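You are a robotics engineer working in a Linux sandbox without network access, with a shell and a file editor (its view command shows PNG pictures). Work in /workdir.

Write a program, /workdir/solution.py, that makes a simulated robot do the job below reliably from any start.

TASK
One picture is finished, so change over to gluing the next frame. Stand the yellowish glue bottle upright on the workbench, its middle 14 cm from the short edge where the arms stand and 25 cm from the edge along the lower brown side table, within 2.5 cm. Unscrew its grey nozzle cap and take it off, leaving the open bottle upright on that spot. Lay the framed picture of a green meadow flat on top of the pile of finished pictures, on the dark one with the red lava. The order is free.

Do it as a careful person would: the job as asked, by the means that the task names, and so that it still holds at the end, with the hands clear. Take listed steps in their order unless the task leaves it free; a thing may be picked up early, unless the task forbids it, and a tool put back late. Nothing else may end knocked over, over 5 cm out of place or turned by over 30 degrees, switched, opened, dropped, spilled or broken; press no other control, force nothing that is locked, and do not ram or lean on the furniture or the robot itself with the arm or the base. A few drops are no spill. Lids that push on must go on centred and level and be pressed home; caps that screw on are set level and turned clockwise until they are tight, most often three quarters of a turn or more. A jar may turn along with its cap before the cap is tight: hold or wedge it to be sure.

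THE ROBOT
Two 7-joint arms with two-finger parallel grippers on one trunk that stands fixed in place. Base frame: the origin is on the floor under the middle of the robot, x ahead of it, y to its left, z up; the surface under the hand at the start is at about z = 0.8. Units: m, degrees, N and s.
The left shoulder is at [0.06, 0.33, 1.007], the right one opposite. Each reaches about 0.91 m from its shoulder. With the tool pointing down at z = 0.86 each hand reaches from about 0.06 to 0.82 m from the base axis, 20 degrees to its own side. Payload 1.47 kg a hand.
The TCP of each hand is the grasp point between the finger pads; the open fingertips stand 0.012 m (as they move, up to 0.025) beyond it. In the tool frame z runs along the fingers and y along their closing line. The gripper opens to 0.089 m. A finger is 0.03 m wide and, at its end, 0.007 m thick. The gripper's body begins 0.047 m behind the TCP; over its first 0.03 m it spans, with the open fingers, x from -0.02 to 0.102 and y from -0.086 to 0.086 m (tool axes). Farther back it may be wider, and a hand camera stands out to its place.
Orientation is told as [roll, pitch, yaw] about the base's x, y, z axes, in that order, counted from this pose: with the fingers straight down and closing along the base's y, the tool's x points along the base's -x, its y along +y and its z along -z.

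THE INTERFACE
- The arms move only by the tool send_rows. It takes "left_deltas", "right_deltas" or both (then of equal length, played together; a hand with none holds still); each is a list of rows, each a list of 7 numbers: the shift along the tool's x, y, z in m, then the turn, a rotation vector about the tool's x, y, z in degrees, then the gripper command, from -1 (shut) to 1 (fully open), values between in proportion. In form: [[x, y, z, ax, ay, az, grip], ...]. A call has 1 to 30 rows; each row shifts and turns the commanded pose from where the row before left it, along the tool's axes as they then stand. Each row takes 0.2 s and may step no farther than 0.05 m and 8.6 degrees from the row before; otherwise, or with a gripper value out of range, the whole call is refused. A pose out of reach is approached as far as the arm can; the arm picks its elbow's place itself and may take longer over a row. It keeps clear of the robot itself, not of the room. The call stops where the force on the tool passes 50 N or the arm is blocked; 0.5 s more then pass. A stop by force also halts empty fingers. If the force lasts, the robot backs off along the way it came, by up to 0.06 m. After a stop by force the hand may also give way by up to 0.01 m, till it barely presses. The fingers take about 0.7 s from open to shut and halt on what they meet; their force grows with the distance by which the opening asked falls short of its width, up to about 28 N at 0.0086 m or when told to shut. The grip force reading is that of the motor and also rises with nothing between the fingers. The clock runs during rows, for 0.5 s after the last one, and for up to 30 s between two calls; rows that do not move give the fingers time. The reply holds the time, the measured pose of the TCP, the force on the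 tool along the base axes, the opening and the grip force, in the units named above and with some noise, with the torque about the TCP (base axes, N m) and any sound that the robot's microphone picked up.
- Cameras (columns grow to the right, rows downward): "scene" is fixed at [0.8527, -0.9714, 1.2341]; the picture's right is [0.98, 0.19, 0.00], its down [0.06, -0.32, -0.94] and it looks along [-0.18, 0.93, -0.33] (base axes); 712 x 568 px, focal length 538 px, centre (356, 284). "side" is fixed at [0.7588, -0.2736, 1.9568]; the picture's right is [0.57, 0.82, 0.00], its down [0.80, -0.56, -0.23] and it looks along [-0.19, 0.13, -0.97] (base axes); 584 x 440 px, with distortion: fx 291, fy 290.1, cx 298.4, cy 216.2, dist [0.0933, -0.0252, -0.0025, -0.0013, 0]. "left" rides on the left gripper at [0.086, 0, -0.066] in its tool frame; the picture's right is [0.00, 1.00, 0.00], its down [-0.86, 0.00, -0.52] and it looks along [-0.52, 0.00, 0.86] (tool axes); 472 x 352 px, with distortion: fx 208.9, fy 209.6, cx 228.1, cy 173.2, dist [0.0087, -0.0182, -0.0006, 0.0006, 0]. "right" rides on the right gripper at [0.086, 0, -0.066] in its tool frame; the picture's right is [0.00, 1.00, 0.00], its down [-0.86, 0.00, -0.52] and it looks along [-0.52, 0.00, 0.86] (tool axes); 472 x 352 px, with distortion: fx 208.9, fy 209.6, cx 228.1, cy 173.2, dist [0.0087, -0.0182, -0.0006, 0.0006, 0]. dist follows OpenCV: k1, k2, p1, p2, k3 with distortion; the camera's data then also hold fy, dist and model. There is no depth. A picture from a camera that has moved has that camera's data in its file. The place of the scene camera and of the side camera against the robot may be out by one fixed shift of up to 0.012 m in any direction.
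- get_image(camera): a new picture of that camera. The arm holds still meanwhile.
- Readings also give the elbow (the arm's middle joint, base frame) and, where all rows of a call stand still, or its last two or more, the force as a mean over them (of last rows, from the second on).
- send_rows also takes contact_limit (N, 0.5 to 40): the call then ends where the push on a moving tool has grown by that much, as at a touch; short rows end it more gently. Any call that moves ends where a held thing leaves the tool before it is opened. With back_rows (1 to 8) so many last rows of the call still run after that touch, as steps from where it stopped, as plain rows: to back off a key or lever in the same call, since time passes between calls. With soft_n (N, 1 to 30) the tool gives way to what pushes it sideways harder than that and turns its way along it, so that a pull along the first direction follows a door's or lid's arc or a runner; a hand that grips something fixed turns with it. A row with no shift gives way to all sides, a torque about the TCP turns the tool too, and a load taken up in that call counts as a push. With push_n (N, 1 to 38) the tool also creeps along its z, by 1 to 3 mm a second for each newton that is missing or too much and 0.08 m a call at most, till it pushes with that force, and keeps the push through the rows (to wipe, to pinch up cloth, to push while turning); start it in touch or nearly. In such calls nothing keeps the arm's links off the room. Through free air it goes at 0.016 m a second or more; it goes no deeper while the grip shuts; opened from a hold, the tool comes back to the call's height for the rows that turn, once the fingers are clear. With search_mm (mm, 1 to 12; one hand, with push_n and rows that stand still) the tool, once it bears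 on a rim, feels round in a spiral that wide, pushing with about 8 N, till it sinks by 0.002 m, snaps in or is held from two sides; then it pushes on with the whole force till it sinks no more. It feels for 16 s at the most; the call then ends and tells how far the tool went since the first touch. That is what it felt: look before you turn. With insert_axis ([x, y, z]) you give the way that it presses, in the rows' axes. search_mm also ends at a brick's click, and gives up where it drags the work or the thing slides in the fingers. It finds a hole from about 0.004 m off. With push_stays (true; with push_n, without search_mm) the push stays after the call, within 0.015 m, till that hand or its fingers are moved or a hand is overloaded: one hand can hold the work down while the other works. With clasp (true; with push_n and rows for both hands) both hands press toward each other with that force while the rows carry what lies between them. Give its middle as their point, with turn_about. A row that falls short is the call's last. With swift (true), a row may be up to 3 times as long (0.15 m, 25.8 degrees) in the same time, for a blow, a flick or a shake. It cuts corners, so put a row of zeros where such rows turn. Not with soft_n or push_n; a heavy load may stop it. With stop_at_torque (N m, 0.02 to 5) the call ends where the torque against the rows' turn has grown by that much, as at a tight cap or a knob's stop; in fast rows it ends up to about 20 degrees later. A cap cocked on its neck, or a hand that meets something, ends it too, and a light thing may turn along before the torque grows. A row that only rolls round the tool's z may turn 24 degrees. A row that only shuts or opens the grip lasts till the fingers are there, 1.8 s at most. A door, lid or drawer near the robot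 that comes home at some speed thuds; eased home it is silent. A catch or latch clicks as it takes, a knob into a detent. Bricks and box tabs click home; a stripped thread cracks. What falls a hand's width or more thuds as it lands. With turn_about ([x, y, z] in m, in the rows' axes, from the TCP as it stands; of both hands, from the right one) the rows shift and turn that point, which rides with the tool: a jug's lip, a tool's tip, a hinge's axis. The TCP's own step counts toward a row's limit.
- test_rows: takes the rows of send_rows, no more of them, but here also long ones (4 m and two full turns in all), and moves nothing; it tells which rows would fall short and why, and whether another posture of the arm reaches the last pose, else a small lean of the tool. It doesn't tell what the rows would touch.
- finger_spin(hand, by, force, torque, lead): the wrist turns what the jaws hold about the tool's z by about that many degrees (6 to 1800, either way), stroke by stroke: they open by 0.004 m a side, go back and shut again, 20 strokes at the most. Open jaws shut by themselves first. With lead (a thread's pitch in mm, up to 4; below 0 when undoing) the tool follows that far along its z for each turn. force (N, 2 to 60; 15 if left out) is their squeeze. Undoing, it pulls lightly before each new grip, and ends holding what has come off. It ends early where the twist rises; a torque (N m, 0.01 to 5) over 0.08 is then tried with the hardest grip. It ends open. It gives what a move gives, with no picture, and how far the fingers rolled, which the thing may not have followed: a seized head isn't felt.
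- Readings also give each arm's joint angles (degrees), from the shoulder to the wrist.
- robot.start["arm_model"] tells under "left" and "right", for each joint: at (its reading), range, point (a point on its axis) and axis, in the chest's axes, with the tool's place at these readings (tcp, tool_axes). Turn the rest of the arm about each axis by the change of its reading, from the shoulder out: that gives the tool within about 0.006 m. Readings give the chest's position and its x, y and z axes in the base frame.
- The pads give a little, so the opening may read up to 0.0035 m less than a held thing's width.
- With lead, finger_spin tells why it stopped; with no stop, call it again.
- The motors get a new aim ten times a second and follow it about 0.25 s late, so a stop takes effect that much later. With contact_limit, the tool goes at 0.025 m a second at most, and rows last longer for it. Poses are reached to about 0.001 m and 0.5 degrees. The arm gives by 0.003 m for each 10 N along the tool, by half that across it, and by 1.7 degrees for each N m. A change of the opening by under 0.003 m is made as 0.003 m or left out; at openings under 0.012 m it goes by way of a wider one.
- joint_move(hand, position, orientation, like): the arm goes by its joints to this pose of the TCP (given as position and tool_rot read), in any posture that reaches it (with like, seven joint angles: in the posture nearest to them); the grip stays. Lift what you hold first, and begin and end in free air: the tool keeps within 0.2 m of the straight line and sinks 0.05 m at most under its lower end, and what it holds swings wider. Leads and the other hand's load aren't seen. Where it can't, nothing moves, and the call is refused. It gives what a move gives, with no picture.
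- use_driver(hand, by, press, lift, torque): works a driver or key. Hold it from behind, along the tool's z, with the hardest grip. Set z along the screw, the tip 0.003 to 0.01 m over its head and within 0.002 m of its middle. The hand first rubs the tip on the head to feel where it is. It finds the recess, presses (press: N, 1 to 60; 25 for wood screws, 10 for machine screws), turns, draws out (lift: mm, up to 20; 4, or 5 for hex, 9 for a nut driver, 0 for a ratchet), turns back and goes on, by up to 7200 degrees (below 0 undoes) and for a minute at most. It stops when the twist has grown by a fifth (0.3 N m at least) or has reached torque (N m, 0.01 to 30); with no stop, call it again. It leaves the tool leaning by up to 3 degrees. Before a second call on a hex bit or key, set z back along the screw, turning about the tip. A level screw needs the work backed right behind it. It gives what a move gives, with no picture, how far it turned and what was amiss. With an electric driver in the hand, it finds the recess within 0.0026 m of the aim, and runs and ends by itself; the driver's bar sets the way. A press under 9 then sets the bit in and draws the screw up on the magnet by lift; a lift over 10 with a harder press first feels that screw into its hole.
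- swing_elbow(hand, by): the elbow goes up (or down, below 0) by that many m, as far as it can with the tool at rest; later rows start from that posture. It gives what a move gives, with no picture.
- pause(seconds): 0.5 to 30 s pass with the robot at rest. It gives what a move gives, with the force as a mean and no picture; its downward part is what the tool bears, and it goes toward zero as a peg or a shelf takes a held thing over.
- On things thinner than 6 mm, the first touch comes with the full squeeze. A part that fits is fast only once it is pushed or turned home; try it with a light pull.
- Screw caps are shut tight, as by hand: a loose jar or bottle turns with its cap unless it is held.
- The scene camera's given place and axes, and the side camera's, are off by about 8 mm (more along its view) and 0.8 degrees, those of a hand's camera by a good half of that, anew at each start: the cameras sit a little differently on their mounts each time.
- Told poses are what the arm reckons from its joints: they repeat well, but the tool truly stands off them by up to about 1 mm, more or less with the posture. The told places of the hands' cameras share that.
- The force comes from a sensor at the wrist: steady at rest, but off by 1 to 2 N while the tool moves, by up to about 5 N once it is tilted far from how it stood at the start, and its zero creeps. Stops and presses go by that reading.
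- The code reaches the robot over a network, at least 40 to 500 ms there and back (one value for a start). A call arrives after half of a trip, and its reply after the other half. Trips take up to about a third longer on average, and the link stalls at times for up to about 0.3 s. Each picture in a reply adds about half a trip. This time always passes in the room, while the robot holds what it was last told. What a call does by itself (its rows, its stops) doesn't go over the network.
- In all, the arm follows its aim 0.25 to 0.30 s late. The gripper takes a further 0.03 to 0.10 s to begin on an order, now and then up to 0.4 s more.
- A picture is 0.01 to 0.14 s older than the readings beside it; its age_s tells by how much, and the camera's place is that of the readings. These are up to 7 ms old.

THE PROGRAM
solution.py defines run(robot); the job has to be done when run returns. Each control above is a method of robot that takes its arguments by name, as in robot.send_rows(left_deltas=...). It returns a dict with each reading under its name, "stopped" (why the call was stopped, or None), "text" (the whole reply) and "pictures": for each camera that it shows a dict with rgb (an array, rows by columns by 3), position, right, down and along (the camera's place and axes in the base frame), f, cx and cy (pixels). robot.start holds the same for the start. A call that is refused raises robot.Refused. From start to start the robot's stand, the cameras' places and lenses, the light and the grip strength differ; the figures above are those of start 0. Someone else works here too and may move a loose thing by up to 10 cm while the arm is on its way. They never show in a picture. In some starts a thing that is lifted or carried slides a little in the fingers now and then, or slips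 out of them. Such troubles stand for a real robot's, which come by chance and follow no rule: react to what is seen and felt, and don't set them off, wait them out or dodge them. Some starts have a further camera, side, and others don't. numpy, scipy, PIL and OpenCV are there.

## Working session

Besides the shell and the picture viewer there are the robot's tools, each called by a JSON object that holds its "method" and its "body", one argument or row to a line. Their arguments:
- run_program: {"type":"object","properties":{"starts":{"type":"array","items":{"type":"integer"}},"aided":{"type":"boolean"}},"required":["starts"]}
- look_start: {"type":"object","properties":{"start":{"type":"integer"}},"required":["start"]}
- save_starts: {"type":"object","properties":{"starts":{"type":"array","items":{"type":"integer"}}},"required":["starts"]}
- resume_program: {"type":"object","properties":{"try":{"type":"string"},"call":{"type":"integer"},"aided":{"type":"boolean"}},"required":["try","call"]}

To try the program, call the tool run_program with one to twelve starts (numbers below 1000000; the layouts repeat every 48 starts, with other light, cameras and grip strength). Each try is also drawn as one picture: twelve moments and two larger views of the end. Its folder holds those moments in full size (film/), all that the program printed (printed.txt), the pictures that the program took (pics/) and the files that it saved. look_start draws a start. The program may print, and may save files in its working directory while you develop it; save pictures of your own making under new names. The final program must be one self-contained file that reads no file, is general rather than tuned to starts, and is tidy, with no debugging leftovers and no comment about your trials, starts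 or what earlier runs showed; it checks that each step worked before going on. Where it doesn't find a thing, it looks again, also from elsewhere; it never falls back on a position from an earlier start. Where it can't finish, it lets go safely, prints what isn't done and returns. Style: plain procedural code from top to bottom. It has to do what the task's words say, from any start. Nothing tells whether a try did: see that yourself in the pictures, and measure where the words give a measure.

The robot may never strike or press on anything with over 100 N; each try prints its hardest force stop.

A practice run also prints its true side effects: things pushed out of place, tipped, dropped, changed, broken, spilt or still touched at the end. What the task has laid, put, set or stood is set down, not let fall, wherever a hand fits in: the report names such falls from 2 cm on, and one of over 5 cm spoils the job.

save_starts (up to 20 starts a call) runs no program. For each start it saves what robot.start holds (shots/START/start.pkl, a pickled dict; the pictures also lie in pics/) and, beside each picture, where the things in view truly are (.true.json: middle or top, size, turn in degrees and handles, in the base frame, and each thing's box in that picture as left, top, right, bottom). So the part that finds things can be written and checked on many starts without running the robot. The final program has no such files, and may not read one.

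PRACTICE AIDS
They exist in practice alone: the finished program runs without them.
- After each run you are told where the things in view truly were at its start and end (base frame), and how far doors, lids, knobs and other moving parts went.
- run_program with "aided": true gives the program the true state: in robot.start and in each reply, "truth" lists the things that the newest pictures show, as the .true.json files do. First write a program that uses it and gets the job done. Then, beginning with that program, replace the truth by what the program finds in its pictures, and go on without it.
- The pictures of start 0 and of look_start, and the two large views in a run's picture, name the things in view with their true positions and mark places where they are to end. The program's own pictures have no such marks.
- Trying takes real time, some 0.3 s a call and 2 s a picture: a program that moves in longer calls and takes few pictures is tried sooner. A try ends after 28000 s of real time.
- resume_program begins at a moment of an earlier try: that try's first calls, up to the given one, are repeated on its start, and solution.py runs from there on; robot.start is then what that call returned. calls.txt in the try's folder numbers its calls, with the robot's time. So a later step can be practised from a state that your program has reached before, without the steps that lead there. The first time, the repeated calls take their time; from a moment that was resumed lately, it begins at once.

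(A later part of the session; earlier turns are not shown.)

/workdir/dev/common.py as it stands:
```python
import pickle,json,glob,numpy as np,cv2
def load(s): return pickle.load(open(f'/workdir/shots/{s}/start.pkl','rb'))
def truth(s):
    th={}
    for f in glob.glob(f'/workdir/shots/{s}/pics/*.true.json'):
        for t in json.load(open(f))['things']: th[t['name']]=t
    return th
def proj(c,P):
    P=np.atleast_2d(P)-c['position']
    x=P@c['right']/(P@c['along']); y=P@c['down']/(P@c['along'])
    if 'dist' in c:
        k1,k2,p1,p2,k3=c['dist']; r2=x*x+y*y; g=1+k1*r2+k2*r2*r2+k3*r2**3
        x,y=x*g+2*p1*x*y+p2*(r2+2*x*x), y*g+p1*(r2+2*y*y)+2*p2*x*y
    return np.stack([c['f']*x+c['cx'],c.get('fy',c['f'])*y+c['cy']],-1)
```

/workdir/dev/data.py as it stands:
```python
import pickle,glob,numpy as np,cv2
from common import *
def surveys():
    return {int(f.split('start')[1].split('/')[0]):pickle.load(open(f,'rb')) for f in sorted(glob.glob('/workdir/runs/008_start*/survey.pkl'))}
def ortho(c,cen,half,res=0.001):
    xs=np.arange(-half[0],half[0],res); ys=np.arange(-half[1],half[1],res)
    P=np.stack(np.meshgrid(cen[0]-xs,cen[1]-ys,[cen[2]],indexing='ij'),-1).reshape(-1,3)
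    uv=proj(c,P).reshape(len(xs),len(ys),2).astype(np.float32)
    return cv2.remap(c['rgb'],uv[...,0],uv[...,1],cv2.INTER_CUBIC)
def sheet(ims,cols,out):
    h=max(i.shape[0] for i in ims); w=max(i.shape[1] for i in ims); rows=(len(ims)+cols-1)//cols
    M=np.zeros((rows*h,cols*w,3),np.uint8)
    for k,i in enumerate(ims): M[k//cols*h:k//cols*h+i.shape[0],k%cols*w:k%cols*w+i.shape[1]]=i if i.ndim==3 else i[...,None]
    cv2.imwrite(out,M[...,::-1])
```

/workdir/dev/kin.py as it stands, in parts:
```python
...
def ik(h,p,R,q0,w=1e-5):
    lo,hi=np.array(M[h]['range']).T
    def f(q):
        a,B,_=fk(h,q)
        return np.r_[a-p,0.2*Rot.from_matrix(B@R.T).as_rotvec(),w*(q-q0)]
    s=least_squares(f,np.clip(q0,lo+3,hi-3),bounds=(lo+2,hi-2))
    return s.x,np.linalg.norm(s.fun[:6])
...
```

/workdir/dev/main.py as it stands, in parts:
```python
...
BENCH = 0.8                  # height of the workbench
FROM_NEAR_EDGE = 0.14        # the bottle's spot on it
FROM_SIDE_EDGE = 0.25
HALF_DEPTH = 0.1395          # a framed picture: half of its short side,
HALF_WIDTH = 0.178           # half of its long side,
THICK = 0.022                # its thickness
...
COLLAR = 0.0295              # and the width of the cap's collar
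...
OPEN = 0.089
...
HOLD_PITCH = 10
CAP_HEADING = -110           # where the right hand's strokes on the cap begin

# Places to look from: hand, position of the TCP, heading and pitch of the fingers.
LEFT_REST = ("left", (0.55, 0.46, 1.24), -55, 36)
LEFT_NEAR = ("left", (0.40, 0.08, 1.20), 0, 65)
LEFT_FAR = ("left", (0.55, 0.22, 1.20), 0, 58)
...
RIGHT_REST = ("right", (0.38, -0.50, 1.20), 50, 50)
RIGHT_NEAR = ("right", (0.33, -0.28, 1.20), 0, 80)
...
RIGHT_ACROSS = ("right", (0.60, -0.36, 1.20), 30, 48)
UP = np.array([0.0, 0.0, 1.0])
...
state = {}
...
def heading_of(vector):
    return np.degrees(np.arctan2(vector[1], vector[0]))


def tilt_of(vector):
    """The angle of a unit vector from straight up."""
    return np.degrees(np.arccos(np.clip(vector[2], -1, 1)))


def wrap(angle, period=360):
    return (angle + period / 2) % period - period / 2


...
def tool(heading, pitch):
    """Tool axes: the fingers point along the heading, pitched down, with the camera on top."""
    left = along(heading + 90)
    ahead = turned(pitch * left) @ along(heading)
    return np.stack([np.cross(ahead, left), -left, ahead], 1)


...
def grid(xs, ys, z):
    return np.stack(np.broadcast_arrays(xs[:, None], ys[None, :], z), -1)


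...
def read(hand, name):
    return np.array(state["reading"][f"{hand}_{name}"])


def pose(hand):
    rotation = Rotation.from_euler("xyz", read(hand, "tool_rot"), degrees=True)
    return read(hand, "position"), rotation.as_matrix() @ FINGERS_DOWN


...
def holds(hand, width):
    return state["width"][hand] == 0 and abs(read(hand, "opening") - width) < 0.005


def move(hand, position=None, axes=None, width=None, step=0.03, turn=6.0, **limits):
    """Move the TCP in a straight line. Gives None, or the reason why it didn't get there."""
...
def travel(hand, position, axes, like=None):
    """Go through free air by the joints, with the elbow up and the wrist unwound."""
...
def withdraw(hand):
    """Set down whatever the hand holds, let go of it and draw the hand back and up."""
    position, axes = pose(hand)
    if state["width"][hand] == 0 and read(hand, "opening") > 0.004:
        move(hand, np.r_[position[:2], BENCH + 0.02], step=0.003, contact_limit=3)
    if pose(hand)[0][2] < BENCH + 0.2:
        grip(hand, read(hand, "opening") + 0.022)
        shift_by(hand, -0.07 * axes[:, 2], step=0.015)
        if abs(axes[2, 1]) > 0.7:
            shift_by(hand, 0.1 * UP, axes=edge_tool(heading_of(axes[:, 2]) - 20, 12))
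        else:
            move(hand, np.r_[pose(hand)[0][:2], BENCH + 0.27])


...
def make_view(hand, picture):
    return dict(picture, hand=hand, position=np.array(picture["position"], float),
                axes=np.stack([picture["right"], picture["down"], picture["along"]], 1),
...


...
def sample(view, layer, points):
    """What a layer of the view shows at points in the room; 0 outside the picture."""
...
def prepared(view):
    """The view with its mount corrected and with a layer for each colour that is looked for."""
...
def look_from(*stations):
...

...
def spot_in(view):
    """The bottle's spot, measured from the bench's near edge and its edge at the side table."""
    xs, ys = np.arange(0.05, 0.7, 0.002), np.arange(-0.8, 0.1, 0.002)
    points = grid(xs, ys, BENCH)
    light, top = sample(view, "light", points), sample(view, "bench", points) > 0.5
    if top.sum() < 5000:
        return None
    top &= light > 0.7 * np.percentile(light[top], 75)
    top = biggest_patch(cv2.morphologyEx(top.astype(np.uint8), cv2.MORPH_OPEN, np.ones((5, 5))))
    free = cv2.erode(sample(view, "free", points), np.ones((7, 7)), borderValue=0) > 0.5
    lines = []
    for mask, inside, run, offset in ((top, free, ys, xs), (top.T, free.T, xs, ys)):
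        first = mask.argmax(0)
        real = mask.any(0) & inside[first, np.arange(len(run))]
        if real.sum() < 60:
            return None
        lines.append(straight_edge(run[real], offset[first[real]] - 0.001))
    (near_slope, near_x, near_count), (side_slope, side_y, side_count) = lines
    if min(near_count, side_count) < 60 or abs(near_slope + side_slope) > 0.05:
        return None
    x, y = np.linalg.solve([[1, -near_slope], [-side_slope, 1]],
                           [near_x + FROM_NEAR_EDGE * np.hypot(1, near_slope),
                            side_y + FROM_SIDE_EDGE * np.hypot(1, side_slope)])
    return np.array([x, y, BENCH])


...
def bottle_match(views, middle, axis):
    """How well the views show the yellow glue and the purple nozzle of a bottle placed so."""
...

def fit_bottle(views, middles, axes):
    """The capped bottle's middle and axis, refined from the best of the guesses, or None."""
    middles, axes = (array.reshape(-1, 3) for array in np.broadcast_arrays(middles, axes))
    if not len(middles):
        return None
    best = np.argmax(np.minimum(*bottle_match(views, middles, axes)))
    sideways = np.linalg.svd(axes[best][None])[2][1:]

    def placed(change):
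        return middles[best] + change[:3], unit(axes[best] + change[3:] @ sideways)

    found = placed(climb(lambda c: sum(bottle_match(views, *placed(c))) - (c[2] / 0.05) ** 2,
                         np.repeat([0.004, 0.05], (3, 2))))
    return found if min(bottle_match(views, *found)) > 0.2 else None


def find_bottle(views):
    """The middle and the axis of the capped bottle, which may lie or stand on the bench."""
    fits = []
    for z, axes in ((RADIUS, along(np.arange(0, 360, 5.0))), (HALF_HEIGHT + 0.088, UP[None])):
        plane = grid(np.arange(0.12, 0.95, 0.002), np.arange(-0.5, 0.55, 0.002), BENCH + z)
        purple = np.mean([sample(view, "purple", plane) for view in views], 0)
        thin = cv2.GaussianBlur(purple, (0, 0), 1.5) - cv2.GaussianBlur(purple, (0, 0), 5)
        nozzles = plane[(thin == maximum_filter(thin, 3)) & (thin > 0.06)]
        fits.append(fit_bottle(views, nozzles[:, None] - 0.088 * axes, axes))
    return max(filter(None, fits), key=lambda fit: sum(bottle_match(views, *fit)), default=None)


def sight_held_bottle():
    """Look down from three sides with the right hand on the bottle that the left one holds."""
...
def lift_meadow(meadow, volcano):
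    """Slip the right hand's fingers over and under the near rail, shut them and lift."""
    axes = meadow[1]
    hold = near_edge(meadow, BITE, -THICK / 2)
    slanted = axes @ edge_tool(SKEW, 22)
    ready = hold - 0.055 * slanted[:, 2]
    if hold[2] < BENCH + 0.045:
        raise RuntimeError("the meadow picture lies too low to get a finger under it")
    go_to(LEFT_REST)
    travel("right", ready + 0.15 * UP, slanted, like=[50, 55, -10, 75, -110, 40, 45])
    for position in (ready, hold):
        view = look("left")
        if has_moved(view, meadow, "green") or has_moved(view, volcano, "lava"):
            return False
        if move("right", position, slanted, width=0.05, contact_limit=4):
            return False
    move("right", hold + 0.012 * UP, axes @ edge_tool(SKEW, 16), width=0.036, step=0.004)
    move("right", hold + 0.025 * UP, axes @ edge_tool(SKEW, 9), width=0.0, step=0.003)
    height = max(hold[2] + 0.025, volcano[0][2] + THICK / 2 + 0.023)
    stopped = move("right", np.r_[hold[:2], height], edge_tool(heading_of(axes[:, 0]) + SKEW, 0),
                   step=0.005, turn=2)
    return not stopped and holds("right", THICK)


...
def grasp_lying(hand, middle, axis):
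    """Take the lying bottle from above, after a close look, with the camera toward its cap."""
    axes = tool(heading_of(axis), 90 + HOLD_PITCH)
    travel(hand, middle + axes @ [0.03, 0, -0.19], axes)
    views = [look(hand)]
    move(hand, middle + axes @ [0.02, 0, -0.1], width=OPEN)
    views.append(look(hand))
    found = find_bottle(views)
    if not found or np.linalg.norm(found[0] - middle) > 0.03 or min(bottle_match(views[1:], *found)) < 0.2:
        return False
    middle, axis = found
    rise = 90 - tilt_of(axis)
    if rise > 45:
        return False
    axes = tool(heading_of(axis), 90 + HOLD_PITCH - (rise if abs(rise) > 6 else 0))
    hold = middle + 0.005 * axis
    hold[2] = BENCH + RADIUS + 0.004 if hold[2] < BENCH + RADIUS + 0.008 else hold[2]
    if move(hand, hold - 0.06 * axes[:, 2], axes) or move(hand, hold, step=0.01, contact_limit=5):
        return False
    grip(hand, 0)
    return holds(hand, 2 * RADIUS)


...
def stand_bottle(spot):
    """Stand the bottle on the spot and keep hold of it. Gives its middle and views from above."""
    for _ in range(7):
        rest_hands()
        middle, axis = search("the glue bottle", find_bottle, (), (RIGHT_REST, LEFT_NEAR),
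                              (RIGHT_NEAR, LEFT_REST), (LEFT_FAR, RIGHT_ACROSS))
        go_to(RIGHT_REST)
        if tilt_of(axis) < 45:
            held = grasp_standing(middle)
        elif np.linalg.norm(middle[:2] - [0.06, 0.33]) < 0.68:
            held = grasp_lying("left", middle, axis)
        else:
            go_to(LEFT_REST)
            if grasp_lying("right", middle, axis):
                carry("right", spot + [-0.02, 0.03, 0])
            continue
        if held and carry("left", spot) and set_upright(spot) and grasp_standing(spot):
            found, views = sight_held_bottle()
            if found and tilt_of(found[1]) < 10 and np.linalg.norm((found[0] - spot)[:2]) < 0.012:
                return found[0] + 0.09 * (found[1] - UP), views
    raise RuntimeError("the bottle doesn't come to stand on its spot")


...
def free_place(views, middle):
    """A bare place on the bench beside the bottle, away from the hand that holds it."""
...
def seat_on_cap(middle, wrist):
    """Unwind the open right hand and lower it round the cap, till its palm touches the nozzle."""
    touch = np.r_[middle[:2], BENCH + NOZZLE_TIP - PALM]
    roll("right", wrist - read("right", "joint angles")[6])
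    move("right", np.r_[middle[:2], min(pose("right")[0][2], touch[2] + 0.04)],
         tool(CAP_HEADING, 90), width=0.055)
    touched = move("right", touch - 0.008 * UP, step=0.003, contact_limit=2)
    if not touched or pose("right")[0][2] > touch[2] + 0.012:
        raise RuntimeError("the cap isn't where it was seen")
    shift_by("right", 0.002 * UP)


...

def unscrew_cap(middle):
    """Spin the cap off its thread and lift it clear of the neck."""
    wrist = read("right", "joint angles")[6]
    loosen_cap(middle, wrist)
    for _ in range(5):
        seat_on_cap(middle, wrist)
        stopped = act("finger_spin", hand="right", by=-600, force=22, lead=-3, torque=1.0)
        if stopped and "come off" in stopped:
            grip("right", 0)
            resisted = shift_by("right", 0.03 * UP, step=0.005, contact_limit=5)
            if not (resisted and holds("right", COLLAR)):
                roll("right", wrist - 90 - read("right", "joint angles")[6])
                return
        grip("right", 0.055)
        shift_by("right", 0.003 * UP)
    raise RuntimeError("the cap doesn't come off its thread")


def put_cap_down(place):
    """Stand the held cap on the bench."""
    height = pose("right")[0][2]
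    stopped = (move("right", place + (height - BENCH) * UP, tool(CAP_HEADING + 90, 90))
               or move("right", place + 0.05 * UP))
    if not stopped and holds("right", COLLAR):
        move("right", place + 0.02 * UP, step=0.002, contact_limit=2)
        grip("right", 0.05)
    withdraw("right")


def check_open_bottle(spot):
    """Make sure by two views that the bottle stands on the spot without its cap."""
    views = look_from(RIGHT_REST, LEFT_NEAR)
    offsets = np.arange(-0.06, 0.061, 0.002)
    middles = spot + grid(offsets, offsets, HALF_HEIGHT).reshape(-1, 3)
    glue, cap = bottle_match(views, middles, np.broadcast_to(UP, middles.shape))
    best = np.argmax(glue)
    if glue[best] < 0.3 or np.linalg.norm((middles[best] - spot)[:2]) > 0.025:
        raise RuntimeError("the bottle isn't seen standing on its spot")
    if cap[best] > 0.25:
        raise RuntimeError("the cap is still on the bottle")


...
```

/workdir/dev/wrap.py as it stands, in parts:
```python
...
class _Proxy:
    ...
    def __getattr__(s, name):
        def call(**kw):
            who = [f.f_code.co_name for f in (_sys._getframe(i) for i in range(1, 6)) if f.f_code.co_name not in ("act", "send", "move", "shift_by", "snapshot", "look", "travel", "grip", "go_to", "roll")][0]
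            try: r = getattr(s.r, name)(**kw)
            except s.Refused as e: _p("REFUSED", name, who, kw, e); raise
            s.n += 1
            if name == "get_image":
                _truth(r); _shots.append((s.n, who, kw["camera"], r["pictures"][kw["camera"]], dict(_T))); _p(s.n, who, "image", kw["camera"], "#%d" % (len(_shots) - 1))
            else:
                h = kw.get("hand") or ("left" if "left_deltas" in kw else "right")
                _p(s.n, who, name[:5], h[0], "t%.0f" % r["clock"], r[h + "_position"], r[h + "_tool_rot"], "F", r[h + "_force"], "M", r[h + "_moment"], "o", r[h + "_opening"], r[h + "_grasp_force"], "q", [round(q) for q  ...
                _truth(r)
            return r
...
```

View /workdir/runs/020_start33/film.png

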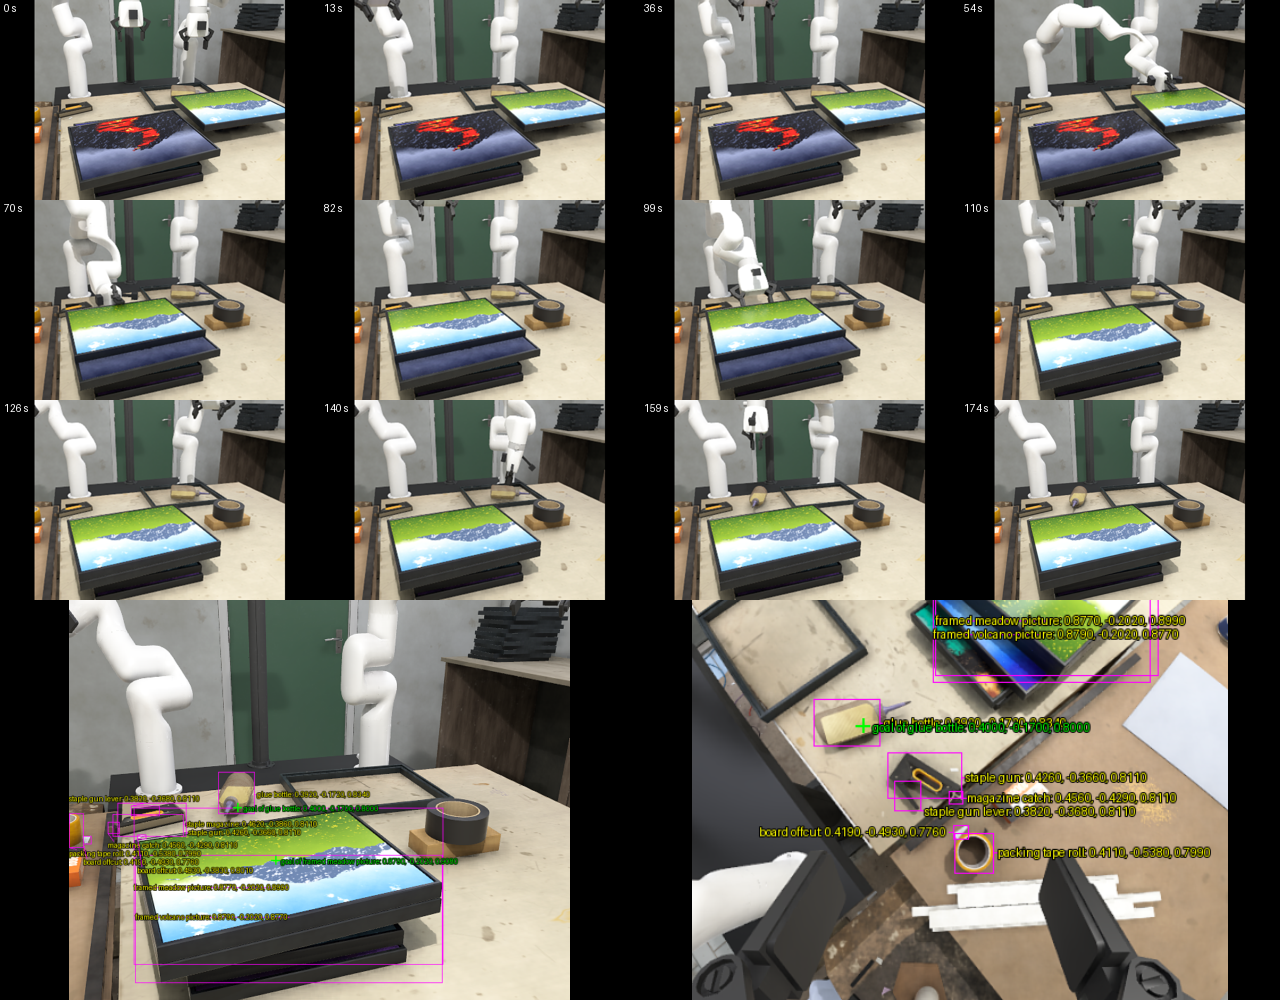

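```bash
cd /workdir/dev; cat > reach.py <<'E'
from kin import ik,np
import main as m
from multiprocessing import Pool
def ok(a):
    h,x,y,z,hd,pt=a
    R=m.tool(hd,pt)
    best=9
    for q0 in ([35,-10,-15,105,-10,60],[55,40,0,70,5,75]):
        q,e=ik(h,np.array([x,y,z]),R,np.array(q0+[m.wrap(25+(hd if h=='left' else -hd))],float))
        best=min(best,e)
        if best<0.002: break
    return best<0.002
xs=[0.3,0.35,0.4,0.45,0.5,0.55]; ys=[-0.1,-0.14,-0.18,-0.22,-0.26,-0.3]
with Pool(8) as P:
  for hd in (-20,-70,40):
    for name,dz,pt,back in (('grasp',0.838,100,0),('pre',0.838,100,0.06),('look10',0.838,100,0.1),('look19',0.838,100,0.19),('look19/80',0.838,80,0.17)):
        A=[('left',*(np.array([x,y,dz])-back*m.tool(hd,pt)[:,2]),hd,pt) for y in ys for x in xs]
        r=np.array(P.map(ok,A)).reshape(len(ys),len(xs))
        print(hd,name,' '.join('%.2f:%s'%(y,''.join('#' if v else '.' for v in row)) for y,row in zip(ys,r)))
E
nproc; time python3 reach.py
```

```text
2
-20 grasp -0.10:###### -0.14:###### -0.18:#####. -0.22:####.. -0.26:###... -0.30:#.....
-20 pre -0.10:###### -0.14:#####. -0.18:####.. -0.22:###... -0.26:##.... -0.30:#.....
-20 look10 -0.10:#####. -0.14:#####. -0.18:####.. -0.22:###... -0.26:#..... -0.30:......
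-20 look19 -0.10:####.. -0.14:###... -0.18:##.... -0.22:#..... -0.26:...... -0.30:......
-20 look19/80 -0.10:###### -0.14:###### -0.18:###### -0.22:###### -0.26:#####. -0.30:###...
-70 grasp -0.10:###### -0.14:###### -0.18:#####. -0.22:####.. -0.26:##.... -0.30:#.....
-70 pre -0.10:###### -0.14:#####. -0.18:####.. -0.22:###... -0.26:#..... -0.30:......
-70 look10 -0.10:#####. -0.14:#####. -0.18:####.. -0.22:##.... -0.26:#..... -0.30:......
-70 look19 -0.10:####.. -0.14:###... -0.18:##.... -0.22:...... -0.26:...... -0.30:......
-70 look19/80 -0.10:###### -0.14:###### -0.18:###### -0.22:###### -0.26:#####. -0.30:####..
40 grasp -0.10:###### -0.14:###### -0.18:###### -0.22:#####. -0.26:####.. -0.30:###...
40 pre -0.10:###### -0.14:###### -0.18:###### -0.22:#####. -0.26:####.. -0.30:###...
40 look10 -0.10:###### -0.14:###### -0.18:#####. -0.22:####.. -0.26:####.. -0.30:##....
40 look19 -0.10:###### -0.14:#####. -0.18:####.. -0.22:####.. -0.26:###... -0.30:#.....
40 look19/80 -0.10:###### -0.14:###### -0.18:#####. -0.22:###... -0.26:##.... -0.30:......
real	0m19.103s
user	0m36.767s
sys	0m0.156s
```

```bash
cd /workdir; for d in runs/019_start0 runs/020_start33 runs/020_start35; do echo $d; sed -n '/lift_meadow/,/withdraw/p' $d/log.txt | grep -v "board\|=" | sed -n '1,34p' | cut -c1-150 | tail -18; done
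```

```text
runs/019_start0
runs/020_start33
runs/020_start35
```

```bash
cd /workdir; for d in runs/020_start*; do echo -n "$d: "; grep "> glue bottle" $d/log.txt | sed 's/.*(\[//; s/\], /,/; s/)//' | awk -F, '{printf "%d,%d,%d,%d,%d | ", $1*1000,$2*1000,$3*1000,$4,$5}' | cut -c1-230; echo; done
```

```text
runs/020_start24: 425,146,834,-26,90 | 425,146,873,-26,90 | 386,-167,876,-109,90 | 392,-167,880,170,45 | 399,-172,882,168,0 | 393,-167,883,168,0 | 394,-168,866,168,0 | 393,-169,866,167,0 | 394,-169,866,167,0 | 394,-168,866,168,0 | 393,-169,866,168,

runs/020_start25: 375,146,834,-26,90 | 375,147,834,-26,90 | 374,143,834,-26,90 | 375,142,834,-26,90 | 376,142,874,-26,90 | 338,-167,875,-110,90 | 343,-169,881,171,45 | 350,-172,882,168,0 | 350,-171,882,168,0 | 344,-167,883,168,0 | 344,-167,866,168,

runs/020_start26: 425,146,834,-26,90 | 424,144,834,-26,90 | 424,144,874,-26,90 | 389,-168,875,-110,90 | 394,-168,883,171,45 | 398,-172,884,168,1 | 395,-169,884,168,1 | 394,-169,866,168,1 | 394,-169,866,168,0 | 394,-170,866,168,0 | 395,-170,866,168,

runs/020_start27: 425,146,834,-26,90 | 425,147,874,-26,90 | 388,-167,871,-85,93 | 396,-169,880,171,49 | 402,-174,885,167,3 | 402,-173,884,167,4 | 394,-170,886,167,1 | 395,-171,866,167,1 | 396,-171,866,167,0 | 396,-170,866,167,0 | 396,-171,866,167,0

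runs/020_start28: 425,146,834,-26,90 | 419,83,834,-25,90 | 420,82,834,-25,90 | 420,84,874,-25,90 | 392,-171,877,-111,90 | 396,-171,886,-154,45 | 398,-174,889,-163,0 | 393,-171,889,-163,0 | 393,-172,866,-163,0 | 392,-173,866,-162,0 | 394,-171,866,-1

runs/020_start29: 425,146,834,-26,90 | 425,146,875,-26,90 | 388,-167,873,-119,89 | 396,-170,881,170,44 | 402,-172,885,168,1 | 392,-169,885,168,1 | 392,-169,866,168,1 | 392,-169,866,168,0 | 393,-169,866,168,0 | 393,-169,866,169,0 | 393,-168,866,169,

runs/020_start30: 425,146,834,-26,90 | 424,146,874,-27,90 | 388,-167,875,-110,90 | 393,-167,881,170,45 | 399,-171,882,167,0 | 399,-171,881,167,0 | 399,-172,881,167,0 | 392,-169,882,167,0 | 393,-169,866,167,0 | 393,-168,866,167,0 | 394,-168,866,168,

runs/020_start31: 425,146,834,-26,90 | 427,145,834,-26,90 | 426,145,874,-27,90 | 388,-167,875,-111,90 | 393,-170,881,170,45 | 401,-170,883,167,1 | 400,-170,883,167,1 | 400,-171,883,167,1 | 400,-170,883,167,1 | 394,-168,883,167,1 | 395,-169,866,167,

runs/020_start32: 425,146,834,-26,90 | 424,146,834,-25,90 | 424,146,874,-25,90 | 390,-167,876,-112,90 | 393,-169,884,172,45 | 399,-171,885,168,0 | 390,-169,884,168,0 | 391,-170,866,168,0 | 392,-168,866,169,0 | 393,-168,866,169,0 | 392,-168,866,170,

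runs/020_start33: 425,146,834,-26,90 | 424,146,834,-26,90 | 424,146,870,-35,89 | 391,-168,874,-118,89 | 392,-172,834,-111,90 | 

runs/020_start34: 425,146,834,-26,90 | 425,146,874,-26,90 | 393,-169,876,-112,90 | 398,-170,886,170,45 | 400,-171,886,167,0 | 394,-168,887,167,0 | 394,-167,866,167,0 | 394,-168,866,166,0 | 394,-168,866,168,0 | 394,-168,866,167,0 | 396,-168,866,167,

runs/020_start35: 425,146,834,-26,90 | 426,146,834,-25,90 | 426,146,873,-25,90 | 389,-167,870,-87,93 | 398,-171,879,171,48 | 404,-172,883,167,3 | 403,-172,883,167,3 | 394,-167,883,167,3 | 395,-168,868,167,3 | 391,-167,866,167,0 | 391,-167,866,169,0
```

```bash
cd /workdir; for d in runs/019_start0 runs/020_start*; do echo -n "$d: "; grep "> framed meadow" $d/log.txt | sed 's/.*(\[//; s/\], /,/; s/)//' | awk -F, '{printf "%d,%d,%d,%d,%d | ", $1*1000,$2*1000,$3*1000,$4,$5}' | cut -c1-260; done; grep -v "board" runs/020_start35/log.txt | sed -n '22,58p' | cut -c1-150
```

```text
runs/019_start0: 780,190,877,-90,0 | 781,190,878,-90,1 | 785,189,883,-90,7 | 785,189,923,-90,0 | 855,-206,922,-87,0 | 854,-206,899,-86,0 | 929,-201,899,-86,0 | 
runs/020_start24: 730,190,877,-90,0 | 732,190,878,-90,2 | 734,190,884,-90,8 | 736,190,923,-90,0 | 805,-207,922,-86,0 | 804,-207,899,-86,0 | 877,-200,899,-86,0 | 
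runs/020_start25: 680,190,877,-90,0 | 682,190,878,-90,2 | 685,191,884,-90,8 | 687,190,922,-90,1 | 756,-205,923,-87,1 | 755,-205,900,-86,1 | 755,-205,899,-86,0 | 829,-201,899,-86,0 | 
runs/020_start26: 730,190,877,-90,0 | 731,190,878,-90,2 | 734,191,883,-90,7 | 735,190,921,-90,0 | 803,-206,921,-87,0 | 804,-206,900,-86,1 | 804,-206,899,-86,0 | 878,-201,899,-86,0 | 
runs/020_start27: 730,190,877,-90,0 | 731,190,878,-90,2 | 734,190,884,-90,7 | 736,190,914,-90,3 | 805,-206,916,-87,3 | 805,-205,899,-86,0 | 879,-201,899,-86,0 | 
runs/020_start28: 730,190,877,-90,0 | 731,190,878,-91,1 | 735,190,883,-90,7 | 736,190,918,-91,1 | 808,-207,911,-86,4 | 807,-206,899,-86,0 | 878,-203,899,-86,0 | 
runs/020_start29: 730,190,877,-90,0 | 731,190,878,-90,2 | 735,190,883,-90,7 | 737,190,918,-90,2 | 804,-207,917,-86,2 | 805,-207,899,-86,0 | 878,-203,899,-86,0 | 
runs/020_start30: 730,190,877,-90,0 | 731,190,878,-90,2 | 735,190,883,-90,7 | 737,190,918,-90,1 | 807,-207,920,-86,1 | 807,-207,899,-87,0 | 879,-202,899,-86,0 | 
runs/020_start31: 730,190,877,-90,0 | 731,190,879,-90,3 | 734,190,884,-90,8 | 736,191,923,-89,0 | 803,-204,923,-86,0 | 803,-206,899,-86,0 | 879,-201,899,-86,0 | 
runs/020_start32: 730,190,877,-90,0 | 731,190,878,-90,1 | 736,191,883,-90,7 | 737,191,918,-90,1 | 803,-206,917,-87,2 | 804,-205,899,-87,0 | 878,-200,899,-86,0 | 
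runs/020_start33: 730,190,877,-90,0 | 732,190,878,-90,2 | 735,191,883,-90,7 | 737,191,921,-90,0 | 804,-208,923,-87,0 | 805,-207,899,-86,0 | 806,-207,899,-86,0 | 877,-202,899,-86,0 | 
runs/020_start34: 730,190,877,-90,0 | 730,190,879,-90,2 | 734,190,884,-90,8 | 737,191,915,-90,3 | 804,-208,917,-87,3 | 805,-206,899,-87,0 | 878,-201,899,-86,0 | 
runs/020_start35: 730,190,877,-90,0 | 730,190,878,-90,2 | 736,190,883,-90,7 | 736,192,916,-90,2 | 803,-204,916,-87,2 | 803,-201,901,-87,1 | 803,-201,899,-87,0 | 877,-199,899,-87,0 | 
15 call joint l t36 [0.5501, 0.4605, 1.2402] [-0.2, 54.0, 125.1] F [-0.2, -0.2, 0.2] M [0.01, 0.0, 0.06] o 0.0889 0.1 q [-15, 2, -24, 87, 55, 94, -91]
16 call joint r t40 [0.5474, 0.1843, 1.0493] [68.0, 0.1, -86.3] F [0.2, 1.1, -0.9] M [-0.05, -0.11, -0.16] o 0.0889 0.0 q [49, 24, 11, 93, -88, 52, 18
17 call image left #7
    = has_moved ('green', np.False_, np.float32(0.44)) 2.3s
    = has_moved ('lava', np.False_, np.float32(0.24)) 1.5s
18 call send_ r t48 [0.5476, 0.1852, 0.8971] [68.0, 0.0, -85.9] F [-0.4, 1.8, -0.8] M [-0.08, -0.12, -0.22] o 0.05 0.0 q [51, 37, 8, 96, -101, 52, 38]
19 call image left #8
    = has_moved ('green', np.False_, np.float32(0.45)) 2.0s
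    = has_moved ('lava', np.False_, np.float32(0.25)) 1.7s
20 call send_ r t53 [0.598, 0.1888, 0.8777] [67.9, -0.1, -86.3] F [0.3, 1.5, -0.9] M [-0.08, -0.11, -0.21] o 0.05 0.1 q [48, 45, 7, 86, -102, 49, 36] 
21 call send_ r t55 [0.5975, 0.1891, 0.8894] [73.9, -0.2, -85.8] F [-0.5, 1.2, -1.7] M [-0.03, -0.08, -0.2] o 0.0364 1.0 q [51, 45, 5, 88, -108, 52, 4
        > framed meadow picture ([0.73, 0.19, 0.878], -90.0, 2)
22 call send_ r t57 [0.5994, 0.1883, 0.9014] [81.1, 0.2, -86.6] F [0.7, 1.3, -2.5] M [-0.03, 0.04, -0.23] o 0.0217 21.0 q [54, 46, 3, 88, -112, 58, 47
        > framed meadow picture ([0.736, 0.19, 0.883], -90.0, 7)
23 call send_ r t59 [0.5979, 0.1893, 0.9215] [89.6, -0.2, -85.8] F [0.2, 1.7, -3.7] M [0.0, 0.42, -0.24] o 0.022 21.1 q [57, 46, 0, 90, -118, 65, 52] 
        > framed meadow picture ([0.736, 0.192, 0.916], -90.0, 2)
24 call send_ r t65 [0.6655, -0.2121, 0.9214] [90.4, 0.1, -83.4] F [-0.1, 1.4, -3.7] M [-0.02, 0.44, -0.23] o 0.022 21.0 q [32, 20, -19, 134, -171, 63
        > framed meadow picture ([0.803, -0.204, 0.916], -87.0, 2)
25 call send_ r t69 [0.6651, -0.2112, 0.9021] [90.8, 0.1, -83.0] F [0.1, 1.2, -3.0] M [-0.15, 0.21, -0.19] o 0.022 21.2 q [32, 24, -18, 134, -171, 66,
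        > framed meadow picture ([0.803, -0.201, 0.901], -87.0, 1)
26 call send_ r t70 [0.6672, -0.2101, 0.8995] [90.4, -0.1, -83.1] F [-0.1, 1.5, -0.2] M [0.01, -0.02, -0.23] o 0.0357 0.1 q [32, 24, -18, 133, -171, 6
        > framed meadow picture ([0.803, -0.201, 0.899], -87.0, 0)
27 call send_ r t72 [0.6369, -0.2134, 0.8996] [90.4, 0.0, -83.1] F [0.3, 1.2, -0.3] M [0.01, -0.05, -0.18] o 0.0357 0.0 q [32, 20, -18, 139, -170, 69,
28 call send_ r t74 [0.6371, -0.2135, 0.8996] [90.4, -0.1, -83.1] F [0.2, 1.2, -0.3] M [0.01, -0.05, -0.18] o 0.0577 0.0 q [32, 20, -18, 139, -170, 69
29 call send_ r t76 [0.5672, -0.2222, 0.8994] [90.4, 0.0, -83.1] F [0.4, 1.5, -0.3] M [0.01, -0.04, -0.22] o 0.0577 0.1 q [34, 12, -17, 154, -169, 75,
30 call send_ r t79 [0.568, -0.2232, 0.9988] [77.9, 0.4, -102.9] F [0.5, 1.5, -0.7] M [-0.07, -0.08, -0.24] o 0.0577 0.1 q [36, -9, -13, 145, -127, 47
31 call joint r t82 [0.6198, -0.1999, 1.1998] [-0.2, 39.9, 179.8] F [0.5, 1.0, -1.1] M [-0.1, -0.04, -0.1] o 0.0577 0.1 q [44, -8, -26, 104, -20, 47, 
32 call send_ r t84 [0.6198, -0.2, 1.1996] [-0.2, 39.9, 179.8] F [0.4, 0.9, -0.9] M [-0.1, -0.04, -0.1] o 0.0889 0.0 q [44, -8, -26, 104, -20, 47, 27]
33 call image right #9
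34 call image left #10
35 call joint l t88 [0.5496, 0.2198, 1.2003] [0.2, 32.1, 180.0] F [0.1, -0.2, 0.3] M [-0.02, 0.05, 0.03] o 0.0889 0.0 q [32, -17, -13, 108, -16, 59, 2
36 call image left #11
37 call joint l t91 [0.6, 0.1397, 1.1995] [0.0, 50.0, 129.9] F [0.0, -0.3, 0.0] M [0.0, 0.01, 0.05] o 0.0889 0.0 q [72, -16, -53, 109, 21, 40, -46]  
38 call image left #12
    = find_picture ('green', (array([ 0.8021, -0.2008,  0.9001]), np.float64(-86.6), np.float64(0.0), array([0.53, 0.28, 0.14, 0.45], dtype=float32)))
39 call joint r t97 [0.6183, -0.2118, 1.0177] [0.1, 45.0, -176.5] F [0.2, 1.1, -0.8] M [-0.09, -0.06, -0.11] o 0.0889 0.1 q [19, -4, -9, 132, -36, 8, 
40 call send_ r t99 [0.6176, -0.2113, 0.9383] [-0.2, 45.0, -176.7] F [0.0, 1.2, -0.9] M [-0.11, -0.09, -0.12] o 0.0889 0.1 q [18, 7, -14, 129, -79, 0,
```

```bash
cd /workdir; sed -n '18,42p' runs/020_start28/log.txt | cut -c1-130; cat runs/020_start28/printed.txt; grep -c . runs/020_start28/calls.txt; grep -n "left the tool" runs/*/calls.txt runs/*/printed.txt 2>/dev/null | head
```

```text
14 call image right #6
    = calibrate [[1.6, 2.7, -3.1, -0.3, -0.1, -0.3], [0.2, 5.2, 7.6, -0.4, 0.2, 0.4]] 3.8s
    = find_picture ('green', (array([0.7289, 0.1897, 0.8755]), np.float64(-90.0), np.float64(0.0), array([0.  , 0.  , 0.4 , 0.51, 
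    = find_picture ('lava', (array([ 0.8782, -0.2016,  0.8745]), np.float64(-85.8), np.float64(0.0), array([0.  , 0.1 , 0.55, 0.31
15 call joint l t32 [0.5502, 0.4603, 1.2396] [-0.2, 54.0, 124.7] F [0.3, -0.3, 0.1] M [0.04, 0.05, 0.0] o 0.0889 0.1 q [-5, 2, -35
16 call joint r t35 [0.5464, 0.1864, 1.0463] [67.8, 0.3, -86.1] F [0.0, -0.2, -0.3] M [0.02, -0.05, 0.03] o 0.0889 0.0 q [48, 25, 
17 call image left #7
    = has_moved ('green', np.False_, np.float32(0.46)) 2.3s
    = has_moved ('lava', np.False_, np.float32(0.28)) 2.1s
18 call send_ r t43 [0.5474, 0.1855, 0.8961] [68.1, -0.4, -86.1] F [0.0, 0.0, -0.2] M [0.01, -0.03, 0.0] o 0.0499 0.1 q [51, 38, 9
19 call image left #8
    = has_moved ('green', np.False_, np.float32(0.44)) 1.8s
    = has_moved ('lava', np.False_, np.float32(0.26)) 1.9s
20 call send_ r t47 [0.5972, 0.1889, 0.875] [68.2, 0.1, -85.7] F [-0.1, -0.3, -0.3] M [0.03, -0.05, 0.04] o 0.0499 0.0 q [48, 45, 
21 call send_ r t48 [0.5963, 0.1906, 0.8871] [73.9, 0.1, -85.9] F [-0.5, -0.1, -1.4] M [0.04, -0.04, 0.0] o 0.0359 0.7 q [51, 45, 
        > framed meadow picture ([0.731, 0.19, 0.878], -91.0, 1)
22 call send_ r t50 [0.5977, 0.1893, 0.9007] [80.4, -0.2, -85.9] F [0.0, -0.4, -2.3] M [0.02, 0.14, 0.08] o 0.0215 28.0 q [53, 45,
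        > framed meadow picture ([0.735, 0.19, 0.883], -90.0, 7)
23 call send_ r t52 [0.597, 0.1895, 0.9194] [89.9, -0.1, -86.2] F [0.0, -0.8, -2.8] M [-0.02, 0.54, 0.1] o 0.0215 28.0 q [57, 46, 
        > framed meadow picture ([0.736, 0.19, 0.918], -91.0, 1)
        > nozzle cap ([0.464, 0.229, 0.834], -26.0, 90)
24 call send_ r t58 [0.6686, -0.2175, 0.9189] [90.5, 0.2, -81.9] F [0.0, -0.4, -3.5] M [-0.03, 0.45, 0.04] o 0.0222 27.5 q [31, 21
        > glue bottle ([0.419, 0.083, 0.834], -25.0, 90)
        > framed meadow picture ([0.808, -0.207, 0.911], -86.0, 4)
25 call send_ r t61 [0.6679, -0.2172, 0.8987] [91.2, -0.1, -81.9] F [0.4, -0.1, -0.7] M [-0.14, 0.1, -0.01] o 0.0218 26.7 q [32, 2
Done: the meadow picture lies on the pile and the open bottle stands on its spot.
120
runs/007_start0/printed.txt:42:move t=62.1 [0.4526, -0.1724, 0.8919] [0.7, -9.4, 159.6] F [-0.9, 1.1, 7.0] M [0.06, -0.05, 0.0] open 0.0 22.3 q [42.2, 46.2, 13.7, 62.0, -4.3, 80.4, 33.1] STOP stopped in row 15 (left hand): the held thing left the tool; the commanded pose is now the measured one
runs/007_start0/printed.txt:63:stopped in row 15 (left hand): the held thing left the tool; the commanded pose is now the measured one
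runs/007_start13/printed.txt:72:move t=150.6 [0.4701, -0.1686, 1.0155] [0.0, 0.2, 58.5] F [0.0, 0.5, 0.1] M [-0.07, -0.01, 0.02] open 0.0 17.1 q [122.6, -59.1, -67.0, 111.9, -52.7, 97.0, -175.2] STOP stopped in row 4 (right hand): the held thing left the tool; the commanded pose is now the measured one
runs/007_start4/printed.txt:67:move t=146.6 [0.4712, -0.1681, 1.013] [0.1, -0.4, 57.9] F [0.3, 0.3, -0.1] M [-0.05, 0.03, -0.01] open 0.0 18.8 q [121.5, -57.9, -67.6, 112.6, -51.9, 95.0, -175.4] STOP stopped in row 4 (right hand): the held thing left the tool; the commanded pose is now the measured one
```

```bash
cd /workdir/dev; cat > edge.py <<'E'
import pickle,glob,numpy as np,cv2,main as m
from data import ortho,sheet
ims=[]
for f in sorted(glob.glob('/workdir/runs/020_start*/shots.pkl'))[:6]:
    d=pickle.load(open(f,'rb')); m.state.update(mount=d['mount'],white=d['white'])
    n,who,cam,pic,T=d['shots'][0]
    v=m.prepared(m.make_view(cam,pic))
    x0=T['framed volcano picture'][0][0]-0.618
    xs=x0+np.arange(-0.02,0.02,0.002)
    P=m.grid(xs,np.arange(-0.3,-0.1,0.004),0.8)
    print(f[-20:-10],round(x0,3),m.sample(v,'light',P).mean(1).round().astype(int),m.sample(v,'bench',P).mean(1).round(1)[4:12], v['position'].round(3))
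    ims.append(pic['rgb'])
sheet(ims[:2],2,'/workdir/dev/o.png')
E
python3 edge.py
```

```text
20_start24 0.26 [ 35  35  35  35  38  52  91 131 158 168 172 179 182 184 184 184 184 184
 184 184] [0.2 0.2 0.5 0.8 1.  1.  1.  1. ] [ 0.4   -0.282  1.284]
20_start25 0.21 [ 55  44  37  33  36  56  91 135 179 209 226 236 241 244 245 245 245 246
 245 245] [0.  0.5 0.9 1.  1.  1.  1.  1. ] [ 0.402 -0.286  1.276]
20_start26 0.26 [ 42  42  42  42  43  53  78 125 167 188 195 200 205 208 210 210 210 210
 210 209] [0.2 0.4 0.8 0.6 0.8 1.  1.  1. ] [ 0.4   -0.281  1.277]
20_start27 0.26 [ 42  42  42  41  45  67 120 179 191 194 201 212 214 214 214 215 215 215
 214 214] [0.2 0.3 0.6 0.9 1.  1.  1.  1. ] [ 0.4   -0.278  1.282]
20_start28 0.26 [ 46  46  46  46  46  63 112 187 227 221 223 231 237 238 238 238 238 238
 238 238] [0.2 0.2 0.3 0.7 1.  1.  1.  1. ] [ 0.395 -0.28   1.276]
20_start29 0.26 [ 38  38  37  37  43  64 100 143 179 187 188 188 190 192 193 193 193 193
 193 193] [0.2 0.5 0.8 0.9 1.  1.  1.  1. ] [ 0.404 -0.283  1.279]
```

View /workdir/dev/o.png

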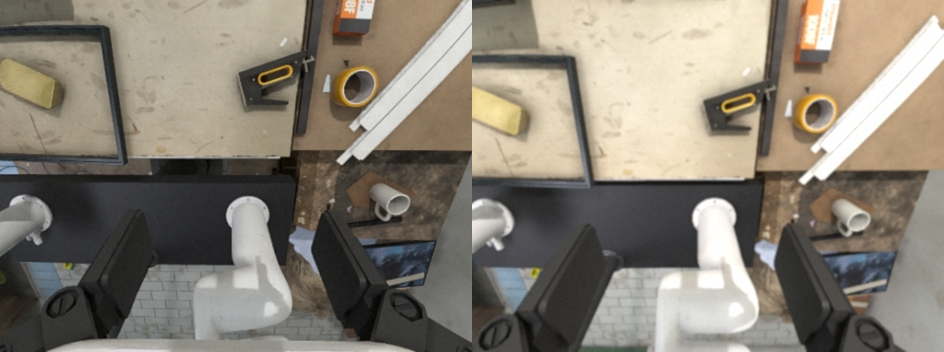

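```bash
cd /workdir; cp dev/main.py dev/main_v1.py; python3 - <<'E'
s=open('dev/main.py').read()
def rep(a,b):
    global s
    assert s.count(a)==1,(s.count(a),a)
    s=s.replace(a,b)
rep('''FROM_SIDE_EDGE = 0.25
''','''FROM_SIDE_EDGE = 0.25
EDGE_BAND = 0.005            # the pale band that juts out along the near edge
''')
rep('[near_x + FROM_NEAR_EDGE * np.hypot(1, near_slope),','[near_x + EDGE_BAND + FROM_NEAR_EDGE * np.hypot(1, near_slope),')
rep('''CAP_HEADING = -110           # where the right hand's strokes on the cap begin
''','''CAP_HEADING = -110           # where the right hand's strokes on the cap begin
LEFT_SHOULDER = (0.06, 0.33)
LEFT_REACH = 0.635           # how far from its shoulder the left hand takes things from above
''')
rep('volcano[0][2] + THICK / 2 + 0.023)','volcano[0][2] + THICK / 2 + 0.038)')
rep('''    return found if min(bottle_match(views, *found)) > 0.2 else None
''','''    return found if any(shows_bottle(view, *found) for view in views) else None
''')
rep('''def fit_bottle(views, middles, axes):''','''def shows_bottle(view, middle, axis):
    return min(bottle_match([view], middle, axis)) > 0.3


def fit_bottle(views, middles, axes):''')
rep('''        purple = np.mean([sample(view, "purple", plane) for view in views], 0)
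''','''        purple = np.max([sample(view, "purple", plane) for view in views], 0)
''')
rep('(thin > 0.06)','(thin > 0.1)')
rep('''    travel(hand, middle + axes @ [0.03, 0, -0.19], axes)
''','''    travel(hand, middle + 0.19 * UP, tool(heading_of(axis), 90))
''')
rep('''    move(hand, middle + axes @ [0.02, 0, -0.1], width=OPEN)
''','''    move(hand, middle + axes @ [0.02, 0, -0.1], axes, width=OPEN)
''')
rep('''np.linalg.norm(found[0] - middle) > 0.03 or min(bottle_match(views[1:], *found)) < 0.2:''','''np.linalg.norm(found[0] - middle) > 0.03 or not shows_bottle(views[1], *found):''')
rep('''(), (RIGHT_REST, LEFT_NEAR),
                              (RIGHT_NEAR, LEFT_REST), (LEFT_FAR, RIGHT_ACROSS))''','''(),
                              (RIGHT_NEAR, RIGHT_REST, LEFT_NEAR), (LEFT_REST, LEFT_FAR, RIGHT_ACROSS))''')
rep('''middle[:2] - [0.06, 0.33]) < 0.68:''','''middle[:2] - LEFT_SHOULDER) < LEFT_REACH:''')
rep('spot + [-0.02, 0.03, 0]','spot + [-0.02, 0.04, 0]')
rep('pose("right")[0][2] > touch[2] + 0.012','pose("right")[0][2] > touch[2] + 0.02')
old=s[s.index('def put_cap_down'):s.index('def check_open_bottle')]
rep(old,'''def put_cap_down(place):
    """Stand the held cap on the bench. Tells whether it stayed in the fingers till there."""
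    for height in (pose("right")[0][2] - BENCH, 0.05):
        if not holds("right", COLLAR) or move("right", place + height * UP, tool(CAP_HEADING + 90, 90)):
            break
    held = holds("right", COLLAR)
    withdraw("right")
    return held


''')
rep('views = look_from(RIGHT_REST, LEFT_NEAR)\n    offsets','views = look_from(RIGHT_NEAR, RIGHT_REST)\n    offsets')
rep('''    unscrew_cap(middle)
    put_cap_down(free_place(views, middle))
''','''    for _ in range(3):
        unscrew_cap(middle)
        if put_cap_down(free_place(views, middle)) or not sight_held_bottle()[0]:
            break
''')
rep('move(hand, np.r_[position[:2], BENCH + 0.02], step=0.003, contact_limit=3)','move(hand, np.r_[position[:2], BENCH + 0.02], step=0.002, contact_limit=2)')
open('dev/main.py','w').write(s)
E
cd dev; cat > tb.py <<'E'
import pickle,glob,numpy as np,time,main as m
np.set_printoptions(precision=3,suppress=True,linewidth=200)
for f in sorted(glob.glob('/workdir/runs/020_start*/shots.pkl'))+['/workdir/runs/019_start4/shots.pkl']:
    d=pickle.load(open(f,'rb')); m.state.update(mount=d['mount'],white=d['white'])
    S=d['shots']; V=lambda i:m.prepared(m.make_view(S[i][2],S[i][3]))
    idx=[i for i,s in enumerate(S) if s[1]=='look_from' and s[2]=='left' and i>=17]
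    for i in idx[:2]:
        t=time.time(); r=m.find_bottle([V(i-1),V(i)])
        print(f[-20:-10],i,S[i][4]['glue bottle'],r and (r[0],round(m.heading_of(r[1])),round(m.tilt_of(r[1]))),round(time.time()-t,1))
E
python3 tb.py
```

```text
(no output)
```

```bash
cd /workdir/dev; python3 - <<'E'
import pickle
d=pickle.load(open('/workdir/runs/020_start33/shots.pkl','rb'))
print([(i,s[1],s[2]) for i,s in enumerate(d['shots'])])
E
sed -i "s/s\[1\]=='look_from' and/s[1] in ('look_from','search') and/" tb.py; python3 tb.py
```

```text
[(0, 'call', 'right'), (1, 'call', 'right'), (2, 'call', 'right'), (3, 'call', 'left'), (4, 'call', 'left'), (5, 'call', 'left'), (6, 'call', 'right'), (7, 'call', 'left'), (8, 'call', 'left'), (9, 'call', 'right'), (10, 'call', 'left'), (11, 'call', 'left'), (12, 'call', 'left'), (13, 'call', 'right'), (14, 'call', 'left'), (15, 'call', 'left'), (16, 'call', 'left'), (17, 'call', 'right'), (18, 'call', 'left'), (19, 'call', 'left'), (20, 'call', 'left'), (21, 'call', 'right'), (22, 'call', 'left')]
```

```bash
cd /workdir/dev; sed -i 's/range(1, 6)) if f.f_code.co_name not in ("act",/range(1, 8)) if f.f_code.co_name not in ("call", "<listcomp>", "<genexpr>", "act",/' wrap.py; sed -i "s/idx=.*/idx=[18,22] if 'start33' in f else [18,25] if 'start4' in f else [18]/" tb.py; python3 tb.py
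```

```text
20_start24 18 ([0.425, 0.146, 0.834], -26.0, 90) (array([0.427, 0.147, 0.832]), 66, 92) 1.0
20_start25 18 ([0.374, 0.143, 0.834], -26.0, 90) (array([0.376, 0.142, 0.828]), 66, 91) 0.8
20_start26 18 ([0.424, 0.144, 0.834], -26.0, 90) (array([0.426, 0.145, 0.83 ]), 66, 93) 0.8
20_start27 18 ([0.425, 0.146, 0.834], -26.0, 90) (array([0.425, 0.146, 0.831]), 65, 89) 0.9
20_start28 18 ([0.419, 0.083, 0.834], -25.0, 90) (array([0.421, 0.082, 0.83 ]), 66, 96) 1.1
20_start29 18 ([0.425, 0.146, 0.834], -26.0, 90) (array([0.428, 0.149, 0.83 ]), 66, 94) 1.1
20_start30 18 ([0.425, 0.146, 0.834], -26.0, 90) (array([0.428, 0.149, 0.829]), 67, 95) 1.0
20_start31 18 ([0.425, 0.146, 0.834], -26.0, 90) (array([0.428, 0.147, 0.832]), 65, 93) 1.1
20_start32 18 ([0.425, 0.146, 0.834], -26.0, 90) (array([0.428, 0.149, 0.832]), 66, 93) 0.7
20_start33 18 ([0.425, 0.146, 0.834], -26.0, 90) (array([0.426, 0.146, 0.831]), 66, 92) 1.0
20_start33 22 ([0.392, -0.172, 0.834], -111.0, 90) (array([ 0.391, -0.173,  0.828]), -20, 86) 0.8
20_start34 18 ([0.425, 0.146, 0.834], -26.0, 90) (array([0.427, 0.147, 0.831]), 66, 92) 1.0
20_start35 18 ([0.425, 0.146, 0.834], -26.0, 90) (array([0.427, 0.146, 0.832]), 66, 94) 0.8
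019_start4 18 ([0.375, 0.146, 0.834], -26.0, 90) (array([0.376, 0.148, 0.831]), 66, 91) 0.7
019_start4 25 ([0.342, -0.167, 0.866], 168.0, 0) (array([ 0.342, -0.169,  0.859]), 87, 2) 0.7
```

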